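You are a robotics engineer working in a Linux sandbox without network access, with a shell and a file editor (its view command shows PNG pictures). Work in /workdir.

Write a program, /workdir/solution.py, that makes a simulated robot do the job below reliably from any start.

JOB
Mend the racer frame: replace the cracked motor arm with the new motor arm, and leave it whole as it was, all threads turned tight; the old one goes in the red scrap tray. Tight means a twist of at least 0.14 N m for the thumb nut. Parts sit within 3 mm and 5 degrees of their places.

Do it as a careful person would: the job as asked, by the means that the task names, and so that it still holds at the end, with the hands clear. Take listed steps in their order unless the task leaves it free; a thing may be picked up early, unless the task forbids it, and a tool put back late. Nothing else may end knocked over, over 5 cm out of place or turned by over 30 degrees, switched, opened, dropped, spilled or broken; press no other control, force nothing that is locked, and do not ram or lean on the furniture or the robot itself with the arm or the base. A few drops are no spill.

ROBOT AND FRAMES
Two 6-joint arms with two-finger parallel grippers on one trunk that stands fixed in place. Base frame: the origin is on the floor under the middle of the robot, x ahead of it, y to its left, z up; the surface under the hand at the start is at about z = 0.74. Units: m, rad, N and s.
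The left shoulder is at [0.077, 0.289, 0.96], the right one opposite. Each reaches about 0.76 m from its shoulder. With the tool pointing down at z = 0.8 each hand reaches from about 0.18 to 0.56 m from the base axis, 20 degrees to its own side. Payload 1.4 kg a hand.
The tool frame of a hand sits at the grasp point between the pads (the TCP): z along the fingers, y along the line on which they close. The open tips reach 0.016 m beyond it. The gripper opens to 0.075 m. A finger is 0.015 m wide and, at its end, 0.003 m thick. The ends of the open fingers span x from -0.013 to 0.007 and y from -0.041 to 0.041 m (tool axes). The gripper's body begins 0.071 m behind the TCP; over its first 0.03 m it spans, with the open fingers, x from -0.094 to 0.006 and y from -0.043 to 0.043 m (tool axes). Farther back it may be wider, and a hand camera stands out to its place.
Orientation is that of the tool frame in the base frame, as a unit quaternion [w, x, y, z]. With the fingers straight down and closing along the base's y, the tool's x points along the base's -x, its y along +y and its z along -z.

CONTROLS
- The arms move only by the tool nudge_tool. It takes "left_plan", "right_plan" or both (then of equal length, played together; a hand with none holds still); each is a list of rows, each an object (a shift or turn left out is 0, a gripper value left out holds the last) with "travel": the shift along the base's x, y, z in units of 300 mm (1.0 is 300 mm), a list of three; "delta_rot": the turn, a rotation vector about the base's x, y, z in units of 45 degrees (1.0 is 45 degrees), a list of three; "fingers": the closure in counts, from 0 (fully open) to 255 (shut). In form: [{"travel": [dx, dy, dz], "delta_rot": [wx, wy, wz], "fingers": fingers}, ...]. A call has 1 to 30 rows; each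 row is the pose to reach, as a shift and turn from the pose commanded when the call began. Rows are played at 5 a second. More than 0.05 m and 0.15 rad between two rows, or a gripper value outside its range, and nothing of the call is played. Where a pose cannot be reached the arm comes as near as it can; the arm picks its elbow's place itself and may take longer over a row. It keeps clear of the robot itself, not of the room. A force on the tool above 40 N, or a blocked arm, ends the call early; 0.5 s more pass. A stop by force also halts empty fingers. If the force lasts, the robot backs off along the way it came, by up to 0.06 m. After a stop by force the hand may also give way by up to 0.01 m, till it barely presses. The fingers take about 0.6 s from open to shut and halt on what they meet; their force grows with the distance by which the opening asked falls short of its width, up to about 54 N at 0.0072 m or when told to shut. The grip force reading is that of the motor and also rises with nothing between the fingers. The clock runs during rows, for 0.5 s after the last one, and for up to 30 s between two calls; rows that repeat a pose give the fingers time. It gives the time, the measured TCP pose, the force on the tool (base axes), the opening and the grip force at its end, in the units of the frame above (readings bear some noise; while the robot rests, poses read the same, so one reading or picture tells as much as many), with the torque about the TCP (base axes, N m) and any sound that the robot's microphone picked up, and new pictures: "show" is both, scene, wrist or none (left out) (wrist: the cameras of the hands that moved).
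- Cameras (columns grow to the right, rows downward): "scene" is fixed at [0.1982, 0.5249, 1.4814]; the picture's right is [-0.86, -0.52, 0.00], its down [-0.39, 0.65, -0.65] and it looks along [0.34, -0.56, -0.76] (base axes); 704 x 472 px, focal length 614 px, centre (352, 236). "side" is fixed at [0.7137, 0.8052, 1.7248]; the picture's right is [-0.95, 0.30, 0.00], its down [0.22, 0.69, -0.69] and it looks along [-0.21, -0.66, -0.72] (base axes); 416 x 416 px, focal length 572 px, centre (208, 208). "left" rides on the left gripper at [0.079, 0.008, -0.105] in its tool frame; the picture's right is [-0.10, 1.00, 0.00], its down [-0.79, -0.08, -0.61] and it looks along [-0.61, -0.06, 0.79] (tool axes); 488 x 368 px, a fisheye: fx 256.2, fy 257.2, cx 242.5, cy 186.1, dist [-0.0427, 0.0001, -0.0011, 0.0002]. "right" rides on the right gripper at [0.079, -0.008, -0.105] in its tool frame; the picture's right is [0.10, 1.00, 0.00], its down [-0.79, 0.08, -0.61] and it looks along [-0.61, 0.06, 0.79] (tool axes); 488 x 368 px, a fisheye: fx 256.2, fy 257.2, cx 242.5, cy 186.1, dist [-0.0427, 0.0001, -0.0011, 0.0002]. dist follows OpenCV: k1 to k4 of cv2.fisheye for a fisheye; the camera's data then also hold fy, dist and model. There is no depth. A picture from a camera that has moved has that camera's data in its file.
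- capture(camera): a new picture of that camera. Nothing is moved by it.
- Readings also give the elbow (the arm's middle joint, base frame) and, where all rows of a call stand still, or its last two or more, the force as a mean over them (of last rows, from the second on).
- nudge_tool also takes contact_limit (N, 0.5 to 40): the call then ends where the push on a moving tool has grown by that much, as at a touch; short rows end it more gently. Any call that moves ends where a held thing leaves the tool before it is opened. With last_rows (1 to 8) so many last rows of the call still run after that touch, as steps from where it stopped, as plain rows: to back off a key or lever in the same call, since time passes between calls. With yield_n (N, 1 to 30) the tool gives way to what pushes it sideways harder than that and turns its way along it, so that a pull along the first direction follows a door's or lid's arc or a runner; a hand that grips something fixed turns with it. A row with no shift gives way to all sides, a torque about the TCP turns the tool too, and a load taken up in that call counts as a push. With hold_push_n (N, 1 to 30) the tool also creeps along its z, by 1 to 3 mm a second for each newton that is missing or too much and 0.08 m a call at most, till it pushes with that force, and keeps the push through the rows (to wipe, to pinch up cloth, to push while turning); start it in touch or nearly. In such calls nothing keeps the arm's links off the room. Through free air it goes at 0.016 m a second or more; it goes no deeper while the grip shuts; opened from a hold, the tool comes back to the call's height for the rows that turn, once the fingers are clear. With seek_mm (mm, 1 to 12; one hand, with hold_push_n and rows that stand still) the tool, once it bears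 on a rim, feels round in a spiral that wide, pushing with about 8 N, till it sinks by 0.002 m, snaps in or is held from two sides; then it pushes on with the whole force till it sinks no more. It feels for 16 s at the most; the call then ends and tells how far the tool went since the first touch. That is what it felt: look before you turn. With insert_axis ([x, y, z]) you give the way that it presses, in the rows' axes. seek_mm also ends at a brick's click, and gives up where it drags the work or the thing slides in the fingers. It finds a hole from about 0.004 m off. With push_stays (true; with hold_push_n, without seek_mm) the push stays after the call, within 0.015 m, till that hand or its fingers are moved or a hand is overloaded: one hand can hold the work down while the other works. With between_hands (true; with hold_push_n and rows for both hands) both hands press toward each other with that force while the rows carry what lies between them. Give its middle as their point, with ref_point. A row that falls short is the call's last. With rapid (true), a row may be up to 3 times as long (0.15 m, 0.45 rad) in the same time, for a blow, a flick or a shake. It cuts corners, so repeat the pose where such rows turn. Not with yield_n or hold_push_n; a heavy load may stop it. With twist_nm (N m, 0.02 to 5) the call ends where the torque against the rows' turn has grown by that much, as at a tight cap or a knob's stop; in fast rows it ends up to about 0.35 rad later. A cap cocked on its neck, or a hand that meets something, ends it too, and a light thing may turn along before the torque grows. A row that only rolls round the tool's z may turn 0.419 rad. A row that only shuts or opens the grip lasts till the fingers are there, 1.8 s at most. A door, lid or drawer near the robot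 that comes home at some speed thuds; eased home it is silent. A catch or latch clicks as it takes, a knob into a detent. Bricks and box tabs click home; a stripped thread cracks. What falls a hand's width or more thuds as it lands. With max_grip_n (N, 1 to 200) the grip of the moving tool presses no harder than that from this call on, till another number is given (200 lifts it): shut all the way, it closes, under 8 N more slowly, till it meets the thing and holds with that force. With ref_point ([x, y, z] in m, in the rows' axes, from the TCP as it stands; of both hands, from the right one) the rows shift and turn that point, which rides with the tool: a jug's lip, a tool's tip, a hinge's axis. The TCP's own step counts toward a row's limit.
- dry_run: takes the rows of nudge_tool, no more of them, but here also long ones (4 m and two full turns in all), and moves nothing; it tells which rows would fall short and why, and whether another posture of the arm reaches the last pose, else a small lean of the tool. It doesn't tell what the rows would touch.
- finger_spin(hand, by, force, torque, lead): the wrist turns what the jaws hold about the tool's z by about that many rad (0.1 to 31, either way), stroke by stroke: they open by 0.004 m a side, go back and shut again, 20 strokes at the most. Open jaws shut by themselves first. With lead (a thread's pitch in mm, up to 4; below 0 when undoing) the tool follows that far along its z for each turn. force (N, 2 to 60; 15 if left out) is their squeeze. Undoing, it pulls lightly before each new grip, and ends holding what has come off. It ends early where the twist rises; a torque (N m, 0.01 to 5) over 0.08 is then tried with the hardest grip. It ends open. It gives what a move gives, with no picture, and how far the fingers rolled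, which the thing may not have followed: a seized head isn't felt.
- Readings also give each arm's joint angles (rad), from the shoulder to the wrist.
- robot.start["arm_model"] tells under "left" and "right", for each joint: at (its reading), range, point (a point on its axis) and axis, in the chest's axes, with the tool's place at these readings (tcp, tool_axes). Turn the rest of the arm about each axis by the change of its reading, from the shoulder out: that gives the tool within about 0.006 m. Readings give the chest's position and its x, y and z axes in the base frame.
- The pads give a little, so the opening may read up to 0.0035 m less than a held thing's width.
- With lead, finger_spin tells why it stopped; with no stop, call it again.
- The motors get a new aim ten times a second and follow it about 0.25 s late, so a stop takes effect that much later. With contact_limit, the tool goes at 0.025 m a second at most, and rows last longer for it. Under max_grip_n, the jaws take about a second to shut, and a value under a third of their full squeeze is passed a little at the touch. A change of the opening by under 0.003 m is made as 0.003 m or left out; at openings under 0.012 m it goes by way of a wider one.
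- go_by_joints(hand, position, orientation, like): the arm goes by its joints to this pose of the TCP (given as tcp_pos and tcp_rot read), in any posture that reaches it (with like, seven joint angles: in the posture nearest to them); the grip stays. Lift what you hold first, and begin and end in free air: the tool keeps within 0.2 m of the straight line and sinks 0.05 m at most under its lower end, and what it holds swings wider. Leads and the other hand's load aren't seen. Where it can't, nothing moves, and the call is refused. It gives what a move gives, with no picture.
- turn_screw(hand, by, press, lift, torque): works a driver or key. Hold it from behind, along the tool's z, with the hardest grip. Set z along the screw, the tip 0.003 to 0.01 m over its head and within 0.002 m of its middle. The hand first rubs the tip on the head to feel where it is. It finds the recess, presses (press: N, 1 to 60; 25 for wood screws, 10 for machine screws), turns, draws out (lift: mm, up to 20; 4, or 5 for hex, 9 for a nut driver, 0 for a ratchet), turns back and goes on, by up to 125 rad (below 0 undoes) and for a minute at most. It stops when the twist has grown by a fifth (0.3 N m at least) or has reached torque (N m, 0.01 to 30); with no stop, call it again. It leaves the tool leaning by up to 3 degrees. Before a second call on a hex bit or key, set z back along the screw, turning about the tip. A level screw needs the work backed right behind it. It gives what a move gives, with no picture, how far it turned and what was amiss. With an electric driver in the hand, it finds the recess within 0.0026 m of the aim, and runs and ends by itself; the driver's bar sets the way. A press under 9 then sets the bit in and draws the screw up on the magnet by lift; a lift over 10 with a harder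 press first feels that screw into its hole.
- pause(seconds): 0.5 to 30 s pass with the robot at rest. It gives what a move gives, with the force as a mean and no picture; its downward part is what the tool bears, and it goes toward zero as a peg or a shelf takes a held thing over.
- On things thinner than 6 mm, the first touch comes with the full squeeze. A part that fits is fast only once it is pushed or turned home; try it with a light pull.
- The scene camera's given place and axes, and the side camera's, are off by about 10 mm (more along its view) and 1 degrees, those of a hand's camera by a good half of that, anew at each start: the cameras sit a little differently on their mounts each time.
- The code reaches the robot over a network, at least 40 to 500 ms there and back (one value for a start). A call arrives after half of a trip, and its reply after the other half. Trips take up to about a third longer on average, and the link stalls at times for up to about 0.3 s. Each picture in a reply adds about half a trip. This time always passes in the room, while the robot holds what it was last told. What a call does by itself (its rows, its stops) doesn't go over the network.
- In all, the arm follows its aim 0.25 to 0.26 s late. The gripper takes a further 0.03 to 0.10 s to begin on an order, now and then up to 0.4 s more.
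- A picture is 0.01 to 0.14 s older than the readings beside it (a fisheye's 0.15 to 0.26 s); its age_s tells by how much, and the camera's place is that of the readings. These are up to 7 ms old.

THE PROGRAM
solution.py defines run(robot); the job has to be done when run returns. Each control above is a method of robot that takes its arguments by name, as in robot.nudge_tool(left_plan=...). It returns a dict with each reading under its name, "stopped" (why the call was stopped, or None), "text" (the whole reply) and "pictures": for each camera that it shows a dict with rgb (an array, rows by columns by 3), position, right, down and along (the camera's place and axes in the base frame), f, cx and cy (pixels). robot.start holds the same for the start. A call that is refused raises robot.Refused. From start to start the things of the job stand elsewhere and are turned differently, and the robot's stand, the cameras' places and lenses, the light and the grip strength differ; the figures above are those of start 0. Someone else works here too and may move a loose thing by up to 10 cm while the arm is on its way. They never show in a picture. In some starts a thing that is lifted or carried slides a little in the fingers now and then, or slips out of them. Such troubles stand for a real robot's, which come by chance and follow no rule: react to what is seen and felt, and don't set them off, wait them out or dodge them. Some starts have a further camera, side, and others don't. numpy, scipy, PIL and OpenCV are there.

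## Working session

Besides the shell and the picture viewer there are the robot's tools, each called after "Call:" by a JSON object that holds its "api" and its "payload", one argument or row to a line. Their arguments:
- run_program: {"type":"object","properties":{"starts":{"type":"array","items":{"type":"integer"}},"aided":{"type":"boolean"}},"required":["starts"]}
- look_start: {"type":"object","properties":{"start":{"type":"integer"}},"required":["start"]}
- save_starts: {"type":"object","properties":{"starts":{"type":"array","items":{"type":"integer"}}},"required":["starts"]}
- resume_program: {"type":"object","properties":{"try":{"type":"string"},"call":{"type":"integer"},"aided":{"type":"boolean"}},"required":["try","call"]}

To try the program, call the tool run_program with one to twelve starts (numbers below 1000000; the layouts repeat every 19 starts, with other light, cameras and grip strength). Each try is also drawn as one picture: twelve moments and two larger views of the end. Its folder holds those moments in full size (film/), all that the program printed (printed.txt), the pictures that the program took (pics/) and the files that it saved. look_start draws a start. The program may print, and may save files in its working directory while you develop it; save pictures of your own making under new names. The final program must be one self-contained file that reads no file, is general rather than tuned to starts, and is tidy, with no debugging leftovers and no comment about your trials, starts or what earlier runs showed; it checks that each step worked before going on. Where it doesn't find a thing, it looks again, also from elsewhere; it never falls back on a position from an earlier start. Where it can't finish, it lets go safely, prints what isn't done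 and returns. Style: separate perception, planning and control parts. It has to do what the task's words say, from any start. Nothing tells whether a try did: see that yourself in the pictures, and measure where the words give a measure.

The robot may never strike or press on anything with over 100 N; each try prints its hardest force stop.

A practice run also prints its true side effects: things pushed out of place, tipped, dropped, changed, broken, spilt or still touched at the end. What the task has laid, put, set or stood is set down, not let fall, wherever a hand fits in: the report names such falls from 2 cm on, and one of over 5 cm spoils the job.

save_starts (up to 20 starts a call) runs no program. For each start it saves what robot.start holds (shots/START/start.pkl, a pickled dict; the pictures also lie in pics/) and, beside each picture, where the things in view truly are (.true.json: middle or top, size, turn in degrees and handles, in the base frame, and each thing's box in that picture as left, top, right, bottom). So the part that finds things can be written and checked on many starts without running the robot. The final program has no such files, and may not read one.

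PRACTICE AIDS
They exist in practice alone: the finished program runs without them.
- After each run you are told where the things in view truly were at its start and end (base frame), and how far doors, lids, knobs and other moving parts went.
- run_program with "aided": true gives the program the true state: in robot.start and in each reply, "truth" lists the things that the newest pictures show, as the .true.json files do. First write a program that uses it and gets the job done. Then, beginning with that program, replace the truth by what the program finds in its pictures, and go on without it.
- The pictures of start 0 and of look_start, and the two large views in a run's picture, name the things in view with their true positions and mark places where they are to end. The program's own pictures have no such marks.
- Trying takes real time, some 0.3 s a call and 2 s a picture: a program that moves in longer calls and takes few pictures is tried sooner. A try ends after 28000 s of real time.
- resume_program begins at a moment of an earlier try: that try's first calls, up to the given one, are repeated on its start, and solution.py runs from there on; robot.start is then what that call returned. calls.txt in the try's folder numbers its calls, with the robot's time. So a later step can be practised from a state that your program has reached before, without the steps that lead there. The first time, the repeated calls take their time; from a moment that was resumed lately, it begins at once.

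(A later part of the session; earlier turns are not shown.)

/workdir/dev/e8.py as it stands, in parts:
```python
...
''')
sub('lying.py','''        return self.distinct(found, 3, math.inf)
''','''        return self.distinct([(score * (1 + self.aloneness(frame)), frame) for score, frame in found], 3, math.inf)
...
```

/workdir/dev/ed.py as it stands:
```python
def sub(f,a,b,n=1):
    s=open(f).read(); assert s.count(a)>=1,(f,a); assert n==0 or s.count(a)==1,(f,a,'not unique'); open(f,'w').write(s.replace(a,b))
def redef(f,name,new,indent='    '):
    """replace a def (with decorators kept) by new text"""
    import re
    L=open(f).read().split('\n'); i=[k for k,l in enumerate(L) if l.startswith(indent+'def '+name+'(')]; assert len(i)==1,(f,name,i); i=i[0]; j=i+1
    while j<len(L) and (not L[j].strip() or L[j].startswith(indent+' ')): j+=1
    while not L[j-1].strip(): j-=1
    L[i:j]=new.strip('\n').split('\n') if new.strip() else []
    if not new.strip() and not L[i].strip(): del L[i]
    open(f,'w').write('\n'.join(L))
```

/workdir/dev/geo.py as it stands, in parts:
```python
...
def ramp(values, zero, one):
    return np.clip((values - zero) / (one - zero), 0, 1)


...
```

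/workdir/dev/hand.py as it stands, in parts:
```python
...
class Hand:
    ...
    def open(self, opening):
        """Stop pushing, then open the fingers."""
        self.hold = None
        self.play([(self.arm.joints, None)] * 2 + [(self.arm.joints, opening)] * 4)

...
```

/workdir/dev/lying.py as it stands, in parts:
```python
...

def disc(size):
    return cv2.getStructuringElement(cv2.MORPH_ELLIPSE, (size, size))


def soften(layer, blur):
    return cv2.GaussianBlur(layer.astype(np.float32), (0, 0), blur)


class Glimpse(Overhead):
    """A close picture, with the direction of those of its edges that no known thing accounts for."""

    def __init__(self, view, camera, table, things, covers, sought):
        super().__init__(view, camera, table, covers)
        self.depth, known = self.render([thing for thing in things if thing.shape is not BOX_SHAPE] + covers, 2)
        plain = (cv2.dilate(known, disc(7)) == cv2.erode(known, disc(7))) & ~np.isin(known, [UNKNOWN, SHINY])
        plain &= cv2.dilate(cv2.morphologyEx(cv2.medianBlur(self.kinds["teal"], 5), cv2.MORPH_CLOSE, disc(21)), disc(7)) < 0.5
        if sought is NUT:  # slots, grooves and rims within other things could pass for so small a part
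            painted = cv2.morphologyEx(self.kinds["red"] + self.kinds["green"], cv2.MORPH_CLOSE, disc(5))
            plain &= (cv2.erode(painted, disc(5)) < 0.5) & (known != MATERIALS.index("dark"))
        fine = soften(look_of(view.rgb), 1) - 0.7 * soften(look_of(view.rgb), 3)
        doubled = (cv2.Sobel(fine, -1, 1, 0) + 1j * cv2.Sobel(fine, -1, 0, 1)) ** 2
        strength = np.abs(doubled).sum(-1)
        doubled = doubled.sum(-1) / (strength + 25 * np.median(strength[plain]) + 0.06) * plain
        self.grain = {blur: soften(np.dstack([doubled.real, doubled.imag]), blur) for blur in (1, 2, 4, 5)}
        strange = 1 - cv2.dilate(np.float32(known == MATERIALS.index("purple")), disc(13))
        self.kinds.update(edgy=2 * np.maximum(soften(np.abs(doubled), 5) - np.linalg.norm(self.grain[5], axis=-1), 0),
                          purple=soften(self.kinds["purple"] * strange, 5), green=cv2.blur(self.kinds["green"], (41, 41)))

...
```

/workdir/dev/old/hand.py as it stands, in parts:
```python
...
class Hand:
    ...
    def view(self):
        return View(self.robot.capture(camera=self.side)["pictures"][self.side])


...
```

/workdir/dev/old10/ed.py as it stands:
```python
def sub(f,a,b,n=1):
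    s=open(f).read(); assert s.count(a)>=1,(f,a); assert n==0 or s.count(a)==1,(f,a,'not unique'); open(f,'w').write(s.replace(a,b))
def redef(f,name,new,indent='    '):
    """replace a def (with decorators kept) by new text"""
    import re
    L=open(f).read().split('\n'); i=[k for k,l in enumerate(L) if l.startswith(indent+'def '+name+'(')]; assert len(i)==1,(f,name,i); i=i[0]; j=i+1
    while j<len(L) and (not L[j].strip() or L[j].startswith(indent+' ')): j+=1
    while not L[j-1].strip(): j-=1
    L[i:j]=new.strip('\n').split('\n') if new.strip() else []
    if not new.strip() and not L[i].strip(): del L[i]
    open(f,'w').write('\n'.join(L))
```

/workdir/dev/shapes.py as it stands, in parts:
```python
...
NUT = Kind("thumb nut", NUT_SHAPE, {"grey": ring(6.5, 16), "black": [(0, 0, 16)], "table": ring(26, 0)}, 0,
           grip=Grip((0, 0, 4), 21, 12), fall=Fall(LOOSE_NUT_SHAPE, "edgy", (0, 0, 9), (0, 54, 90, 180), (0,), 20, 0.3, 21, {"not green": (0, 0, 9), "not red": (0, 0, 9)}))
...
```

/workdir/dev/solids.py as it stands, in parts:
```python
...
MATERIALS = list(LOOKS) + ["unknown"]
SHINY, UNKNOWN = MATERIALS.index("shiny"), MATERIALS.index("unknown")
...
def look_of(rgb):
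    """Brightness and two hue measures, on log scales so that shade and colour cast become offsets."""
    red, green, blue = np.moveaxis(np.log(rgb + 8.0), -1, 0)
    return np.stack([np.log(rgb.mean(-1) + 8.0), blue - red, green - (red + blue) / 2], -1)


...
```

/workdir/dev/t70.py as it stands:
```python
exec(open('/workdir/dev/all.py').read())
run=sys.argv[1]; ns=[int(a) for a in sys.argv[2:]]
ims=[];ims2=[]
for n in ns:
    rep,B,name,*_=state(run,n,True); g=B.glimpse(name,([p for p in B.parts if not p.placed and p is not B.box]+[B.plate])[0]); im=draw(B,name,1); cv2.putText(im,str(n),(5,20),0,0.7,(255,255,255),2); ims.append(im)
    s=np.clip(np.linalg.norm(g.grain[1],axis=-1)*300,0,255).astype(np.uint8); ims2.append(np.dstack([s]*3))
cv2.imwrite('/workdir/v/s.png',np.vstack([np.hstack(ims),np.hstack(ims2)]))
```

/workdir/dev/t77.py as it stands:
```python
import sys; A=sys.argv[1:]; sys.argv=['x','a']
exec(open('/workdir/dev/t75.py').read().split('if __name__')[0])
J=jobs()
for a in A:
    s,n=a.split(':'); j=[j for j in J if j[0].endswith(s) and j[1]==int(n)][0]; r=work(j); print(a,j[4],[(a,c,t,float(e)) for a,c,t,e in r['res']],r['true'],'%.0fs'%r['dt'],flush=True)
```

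View /workdir/v/s.png

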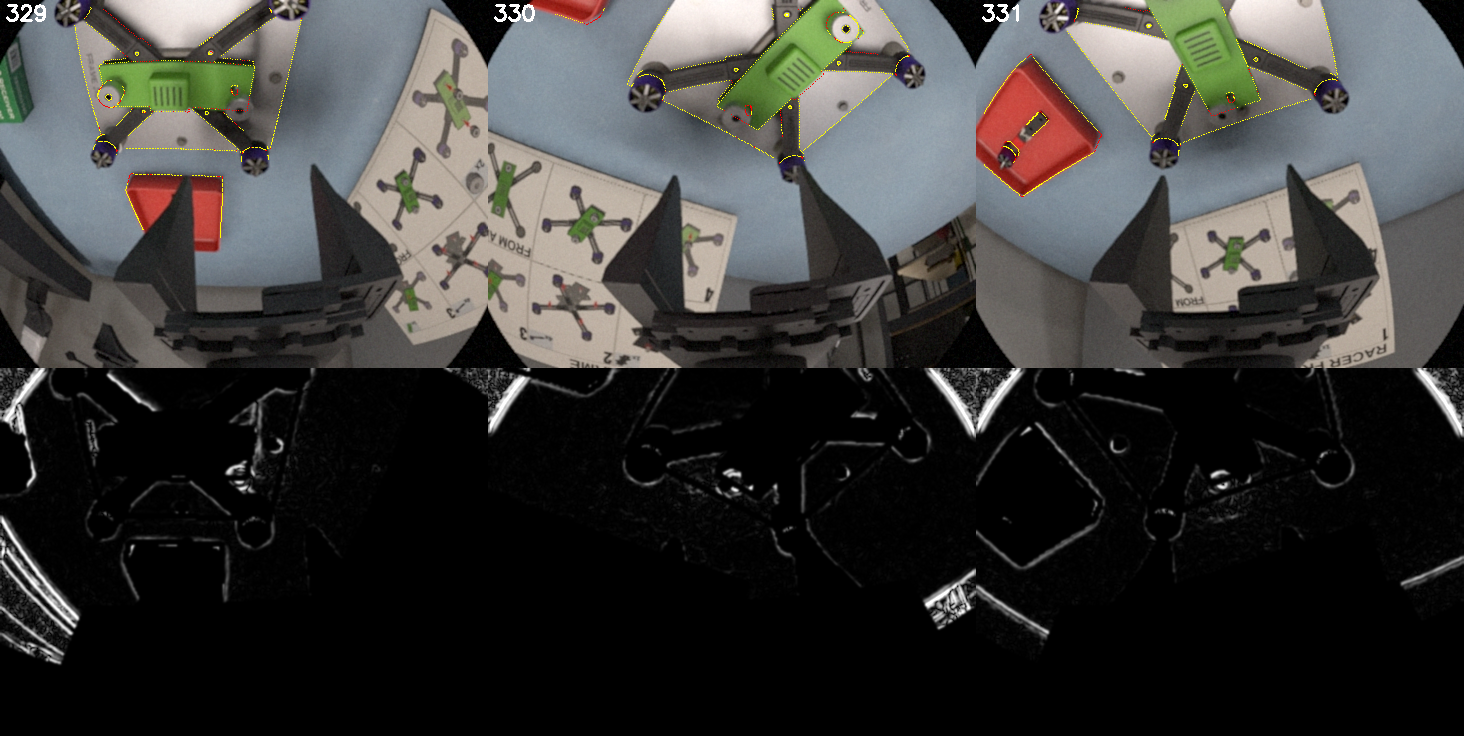

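```bash
cd /workdir/dev; sed -n 110,190p solids.py; cat t22.py; cat cam.py | sed -n 1,50p
```

```text
            depth[which[nearer]], material[which[nearer]] = reach[nearer], solid.material
    return depth, material


class Outline:
    """The edges that a picture should show of the first few shapes, each with the change of look expected across it."""

    def __init__(self, view, shapes, frames, count):
        edges = [(*solid.edges(inverse(frames[number])[:3, 3]), number, solid.material)
                 for number in range(count) for solid in shapes[number]]
        self.view = view
        self.points, tangents = (np.vstack([edge[k] for edge in edges]) for k in (0, 1))
        self.owner, own = (np.concatenate([np.full(len(edge[0]), edge[k]) for edge in edges]) for k in (2, 3))
        seen = self.seen(frames)
        pixels = view.project(seen)
        keep = np.flatnonzero(view.shows(pixels, 7) & (seen[:, 2] > 0))
        ahead = seen[keep] + 1e-4 * np.einsum("eij,ej->ei", frames[self.owner[keep], :3, :3], tangents[keep])
        normals = unit(view.project(ahead) - pixels[keep])[:, ::-1] * (1, -1)
        probes = pixels[keep] + normals * np.array([0, -0.8, 0.8, -2.2, 2.2])[:, None, None]
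        depth, material = (hit.reshape(5, -1) for hit in first_hits(shapes, frames, view.rays(probes.reshape(-1, 2))))
        plain = ((depth[0] > np.linalg.norm(seen[keep], axis=1) - 0.7 * MM) & (material[1] != material[2])
                 & (material[1] == material[3]) & (material[2] == material[4])
                 & (material[1:3] == own[keep]).any(0) & (material[1:3] != UNKNOWN).all(0))
        self.points, self.owner, self.normals = self.points[keep[plain]], self.owner[keep[plain]], normals[plain]
        sides = material[1:3, plain]
        self.either_way = (sides == SHINY).any(0)
        change = LOOK_TABLE[sides[1]] - LOOK_TABLE[sides[0]]
        weights = change / LOOK_SPREAD ** 2
        self.weights = weights / (weights * change).sum(1, keepdims=True)

    def thin_out(self, most):
        step = max(1, math.ceil(len(self.points) / most))
        for name in ("points", "owner", "normals", "either_way", "weights"):
            setattr(self, name, getattr(self, name)[::step])

    def seen(self, frames):
        frames = frames[self.owner]
        return np.einsum("eij,ej->ei", frames[:, :3, :3], self.points) + frames[:, :3, 3]

    def _rise(self, change):
        """How much of the expected change of look is there, for changes of the shape (edges, trials, 3)."""
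        return np.where(self.either_way[:, None], np.linalg.norm(change / LOOK_SPREAD, axis=-1),
                        np.einsum("etc,ec->et", change, self.weights))

    def support(self, pixels):
        """How well the picture shows each edge at trial pixels of the shape (edges, trials, 2), from 0 to 1."""
        step = 1.8 * self.normals[:, None]
        change = look_of(self.view.sample(pixels + step)) - look_of(self.view.sample(pixels - step))
        return np.clip(self._rise(change) / 0.6, 0, 1) * self.view.shows(pixels)

    def match(self, frames, reach):
        """The picture's edge near each model edge, within a reach in pixels, and how clear it is."""
        pixels, rows = self.view.project(self.seen(frames)), np.arange(len(self.points))[:, None]
        steps = np.arange(-reach - 3.5, reach + 3.6, 0.5)
        line = pixels[:, None] + steps[:, None] * self.normals[:, None]
        aside = self.normals[:, None, ::-1] * (1, -1)
        colours = sum(self.view.sample(line + shift * aside) for shift in (-0.8, 0, 0.8)) / 3
        looks = look_of(colours)
        rise = self._rise(looks[:, 6:] - looks[:, :-6])[:, 4:-4]
        score = np.sqrt(np.clip(rise, 0, 1.5)) * np.exp(-0.5 * (steps[7:-7] / (1.3 * reach)) ** 2)
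        best = score.argmax(1)[:, None]
        around = colours[rows, best + 7 + np.arange(-5, 6)]
        slope = np.einsum("etc,ec->et", np.diff(around, axis=1), unit(around[:, 8] - around[:, 2]))
        slope = np.maximum(slope - 0.35 * slope.max(1, keepdims=True), 0)
        offset = steps[best[:, 0] + 7] + slope @ np.arange(-2.25, 2.3, 0.5) / (slope.sum(1) + 1e-9)
        return pixels + offset[:, None] * self.normals, ramp(rise[rows, best][:, 0], 0.15, 0.5)

    def gaps(self, frames, found):
        """Distance in pixels from each found edge to the model's, and its slope for a twist of the edge's owner."""
        seen = self.seen(frames)
        pixels = self.view.project(seen + np.vstack([np.zeros(3), np.eye(3) * 1e-6])[:, None])
        gaps = ((pixels - found) * self.normals).sum(-1)
        slope = np.einsum("ie,eij->ej", (gaps[1:] - gaps[0]) / 1e-6, frames[self.owner, :3, :3])
        return gaps[0], np.hstack([slope, np.cross(self.points, slope)])


exec(open('/workdir/dev/all.py').read())
for n in range(19):
    st,b,a,tr=shot(n); t0=time.time(); rep=Repair(Fake(st)); rep.survey(); B=rep.bench; P=rep.handler.planner; t1=time.time(); L=B.arms['left']
    s='%d jig %s new %s/%s'%(n,fp(B.jig.world)[[0,1]].round(),fp(B.spare.world)[[0,1,3]].round().astype(int) if B.spare.placed else None,a['yaw'])
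    sh=lambda r: r and (r.arm.side[0],round(r.heading/DEG),round(r.lean/DEG))
    def room(p): P.room=B.room(B.views,p)
    T=lambda f:True
    for nut,seat in zip(B.nuts,NUT_SEATS):
        w=P.sweep(L,B.body.world@seat); room(nut); f=P.parking(Hold.upright(L,nut,0,w.lean),T); nut.put(f,spread(0,0)); s+=' n%s'%fp(f)[[0,1,3]].round().astype(int)
        room(nut); s+='%s'%(sh(P.hold(nut,[L],f,leans=[w.lean]))[1:],)
    h=P.hold(B.plate,B.arms.values(),B.plate.world); s+=' plate %s'%(sh(h),)
    room(B.plate); f=P.parking(h,T); B.plate.put(f,spread(0,0)); s+=' %s'%fp(f)[[0,1,3]].round().astype(int)
    places = [flat_pose(0, 0, TRAY_FLOOR, yaw * DEG) @ flat_pose(-70 * MM, 0, 0) for yaw in (0, 180, 15, -15, 195, 165)]
    if B.tray.placed: s+=' crk %s'%(sh(P.hold(rep.cracked,[B.arms['right']],rep.cracked.world,[B.tray.world@p for p in places])),)
    rep.cracked.placed=False; goals=[B.body.world@rep.seat]; room(B.spare)
    h=P.hold(B.spare,B.arms.values(),B.spare.world,goals,FITTING_LEANS); s+=' new %s'%(sh(h),)
    if not h:
        h=P.hold(B.spare,B.arms.values(),B.spare.world); s+=' via %s'%(sh(h),)
        f=P.parking(h,lambda fr:P.hold(B.spare,B.arms.values(),fr,goals,FITTING_LEANS)); s+=' %s %s'%(None if f is None else fp(f)[[0,1,3]].round().astype(int),f is not None and sh(P.hold(B.spare,B.arms.values(),f,goals,FITTING_LEANS)))
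    ok=B.find_roughly(B.box,B.fixed_cameras,0.6)>0.6; s+=' box %s %s'%(ok,ok and (fp(B.box.world)-fp(B.jig.world))[[0,1,3]].round().astype(int))
    if n==3:
        im=B.views['scene'].rgb[:,:,::-1].astype(np.uint8).copy()
        for p in B.views['scene'].project(carry(inverse(B.cameras['scene'].world)@B.leaflet.world,LEAFLET_SHAPE[0].corners)): cv2.circle(im,tuple(int(v) for v in p),4,(0,0,255),-1)
        cv2.imwrite('/workdir/v/s.png',cv2.resize(im,None,fx=.6,fy=.6))
    print(s,'%.1f %.1f'%(t1-t0,time.time()-t1),flush=True)
class View:
    """One picture with its lens and the camera pose that the robot reports for it."""

    def __init__(self, picture):
        self.rgb = np.asarray(picture["rgb"], np.float32)
        self.focal = np.array([picture["f"], picture.get("fy", picture["f"])], float)
        self.fisheye = picture.get("model") == "fisheye"
        self.centre = np.array([picture["cx"], picture["cy"]], float) - (0.0 if self.fisheye else 0.5)
        self.dist = np.asarray(picture["dist"], float) if self.fisheye else np.zeros(4)
        axes = np.column_stack([picture["right"], picture["down"], picture["along"]])
        self.reported = pose(picture["position"], Rotation.from_matrix(axes).as_matrix())

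    def _bent(self, angle):
        square = angle * angle
        k = self.dist
        return angle * (1 + square * (k[0] + square * (k[1] + square * (k[2] + square * k[3]))))

    def project(self, points):
        """Pixels of points given in the camera's frame."""
        off_axis = np.hypot(points[..., 0], points[..., 1]) + 1e-12
        if self.fisheye:
            radius = self._bent(np.arctan2(off_axis, points[..., 2]))
        else:
            radius = off_axis / np.maximum(points[..., 2], 1e-6)
        return points[..., :2] * (radius / off_axis)[..., None] * self.focal + self.centre

    def rays(self, pixels):
        """Unit directions of pixels in the camera's frame."""
        plane = (np.asarray(pixels, float) - self.centre) / self.focal
        radius = np.linalg.norm(plane, axis=-1) + 1e-12
        angle = radius.copy() if self.fisheye else np.arctan(radius)
        for _ in range(6 if self.fisheye else 0):
            angle = np.minimum(angle + radius - self._bent(angle), 1.6)
        return np.concatenate([plane * (np.sin(angle) / radius)[..., None], np.cos(angle)[..., None]], -1)

    def shows(self, pixels, margin=4):
        height, width = self.rgb.shape[:2]
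        inside = (pixels >= margin).all(-1) & (pixels[..., 0] < width - margin) & (pixels[..., 1] < height - margin)
        if self.fisheye:
            inside &= np.linalg.norm((pixels - self.centre) / self.focal, axis=-1) < 0.96
        return inside

    def sample(self, pixels):
        """Colours at pixels of the shape (rows, columns, 2)."""
        return cv2.remap(self.rgb, pixels.astype(np.float32), None, cv2.INTER_LINEAR, borderMode=cv2.BORDER_REPLICATE)
```

```bash
cd /workdir/dev; export OMP_NUM_THREADS=1 OPENBLAS_NUM_THREADS=1; cp lying.py old11/lying_A.py; python3 - <<'EOF'
from ed import *
sub('lying.py','''class Glimpse(Overhead):''','''def edge_field(layers):
    """A picture's edges as complex numbers: the square of their strength, at twice their direction."""
    return (cv2.Sobel(layers, -1, 1, 0) + 1j * cv2.Sobel(layers, -1, 0, 1)) ** 2


def soften_field(edges, blur):
    return soften(edges.real, blur) + 1j * soften(edges.imag, blur)


class Glimpse(Overhead):''')
redef('lying.py','disc','''
def disc(size):
    return cv2.getStructuringElement(cv2.MORPH_ELLIPSE, (size, size))
''','')
s=open('lying.py').read()
i=s.index('        plain = (cv2.dilate(known'); j=s.index('        strange = 1')
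s=s[:i]+'''        hidden = np.isin(known, [UNKNOWN, SHINY]) | (cv2.morphologyEx(cv2.medianBlur(self.kinds["teal"], 5), cv2.MORPH_CLOSE, disc(21)) > 0.5)
        plain = cv2.dilate(np.uint8(hidden), disc(7)) == 0
        lined = cv2.dilate(known, disc(7)) != cv2.erode(known, disc(7))
        if sought is NUT:  # slots, grooves and rims within other things could pass for so small a part
            painted = cv2.morphologyEx(self.kinds["red"] + self.kinds["green"], cv2.MORPH_CLOSE, disc(5))
            plain &= cv2.erode(painted, disc(5)) < 0.5
            lined |= known == MATERIALS.index("dark")
        edges = edge_field(soften(look_of(view.rgb), 1) - 0.7 * soften(look_of(view.rgb), 3))
        strength = np.abs(edges).sum(-1)
        edges = edges.sum(-1) / (strength + 25 * np.median(strength[plain]) + 0.06)
        expected = edge_field(soften(known, 1.5))
        expected = soften_field(expected / (np.abs(expected) + 0.01), 3)
        doubled = edges * plain * (1 - lined * ramp(np.cos(np.angle(edges * expected.conj())), -0.2, 0.5))
        self.grain = {blur: soften(np.dstack([doubled.real, doubled.imag]), blur) for blur in (1, 2, 4, 5)}
'''+s[j:]
open('lying.py','w').write(s)
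EOF
python3 t70.py 026_start161 93 94 95; cp ../v/s.png ../v/c.png; python3 t70.py 026_start167 329 330 331; python3 -c "
import cv2,numpy as np
a=[cv2.imread('/workdir/v/%s.png'%k)[368:] for k in 'cs']; cv2.imwrite('/workdir/v/b.png',np.vstack(a))"; python3 t77.py 161:89 161:95 167:328 167:331 144:50 144:67 145:100 148:240 153:96 147:141
```

```text
161:89 0.28 [(0.27, [513, 174, 39], 164, 9.8)] ([503, 172, 40], 162) 5s
161:95 0.2 [(0.33, [512, 174, 38], 164, 9.6)] ([503, 172, 40], 162) 3s
167:328 0.28 [(0.24, [543, 141, 42], 12, 9.0), (0.07, [480, 253, 13], 99, 129.0), (0.07, [544, 114, 14], 54, 38.5)] ([535, 139, 41], 3) 5s
167:331 0.2 [(0.2, [546, 142, 43], 33, 12.0), (0.08, [566, 161, 17], 107, 44.2), (0.07, [542, 114, 12], 60, 39.3)] ([535, 139, 41], 3) 3s
144:50 0.28 [(0.18, [438, 52, 16], 54, 4.1), (0.17, [433, 108, 12], 66, 56.5)] ([434, 52, 17], 94) 5s
144:67 0.2 [(0.21, [437, 51, 16], 93, 3.9)] ([434, 52, 17], 94) 2s
145:100 0.28 [(0.21, [566, 62, 17], 156, 6.2)] ([561, 59, 16], 54) 5s
148:240 0.28 [(0.38, [456, 135, 46], 131, 4.2), (0.14, [384, 168, 15], 92, 82.1), (0.11, [453, 123, 34], 66, 15.7)] ([452, 133, 46], 125) 5s
153:96 0.28 [(0.32, [507, 154, 46], 120, 0.6), (0.03, [458, 208, 19], 125, 79.5)] ([508, 153, 46], 120) 5s
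147:141 0.2 [(0.43, [406, 114, 39], 4, 10.8)] ([425, 145, 44], 4) 12s
```

View /workdir/v/b.png

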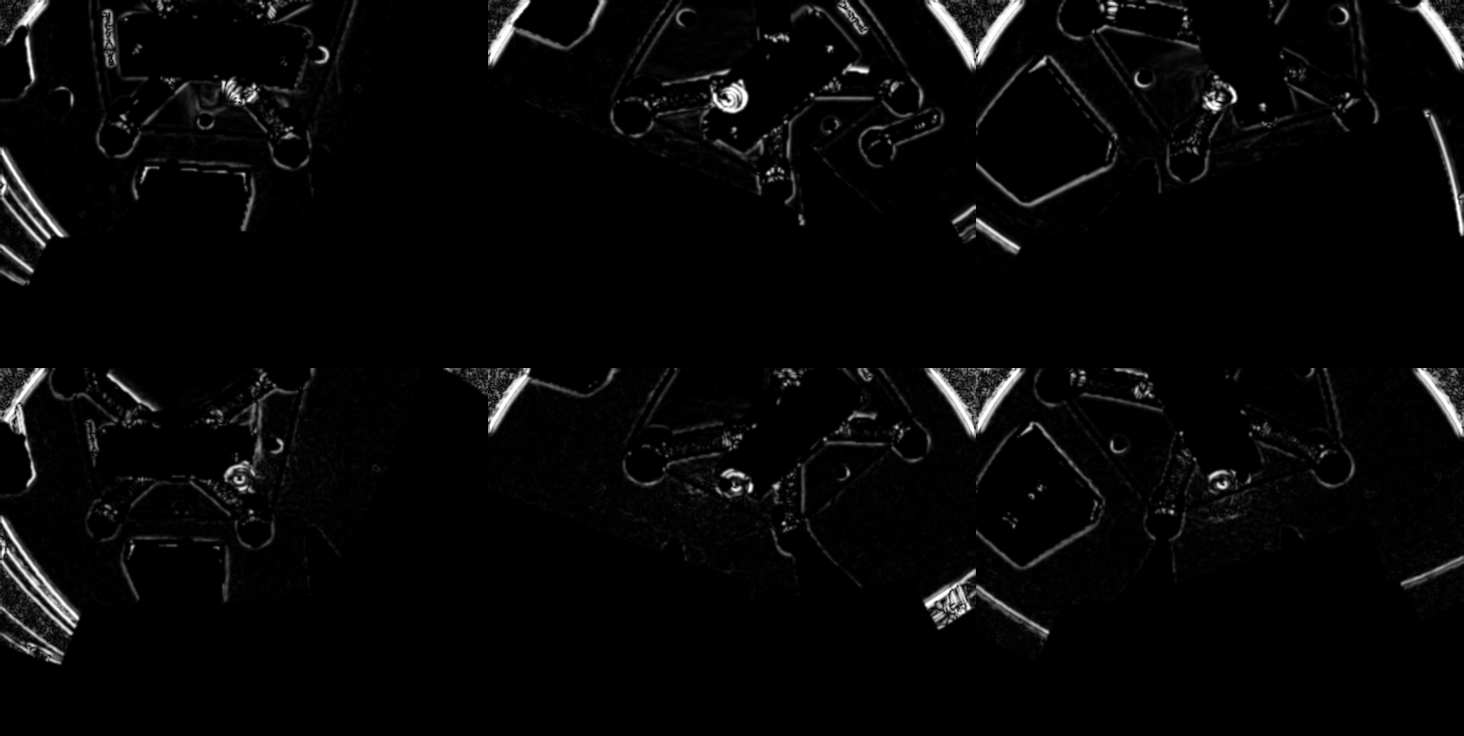

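```bash
cd /workdir/dev; cat mk.sh; wc -l geo.py cam.py kin.py solids.py shapes.py belief.py fit.py find.py lying.py arm.py bench.py plan.py hand.py skills.py job.py; cat opt.py
```

```text
#!/bin/bash
cd /workdir/dev; cat geo.py cam.py kin.py solids.py shapes.py belief.py fit.py find.py lying.py arm.py bench.py plan.py hand.py skills.py job.py "$@" > ../solution.py; python3 -m py_compile ../solution.py
   117 geo.py
    47 cam.py
    74 kin.py
   185 solids.py
   140 shapes.py
   144 belief.py
   104 fit.py
    74 find.py
   172 lying.py
    63 arm.py
   221 bench.py
   222 plan.py
   132 hand.py
   300 skills.py
   274 job.py
  2269 total
TRIES=6
def _drops(n):
    r=np.random.default_rng(n); ks=[(1,5),(2,6),(3,7),(4,8),(5,7),(3,6),(4,5),(6,8)][n%8]
    return {k:(None if r.random()<0.45 else r.uniform(12,45),r.uniform(-8,8),r.uniform(-8,8)) for k in ks}
DROPS={n:_drops(n) for n in range(144,168)}
```

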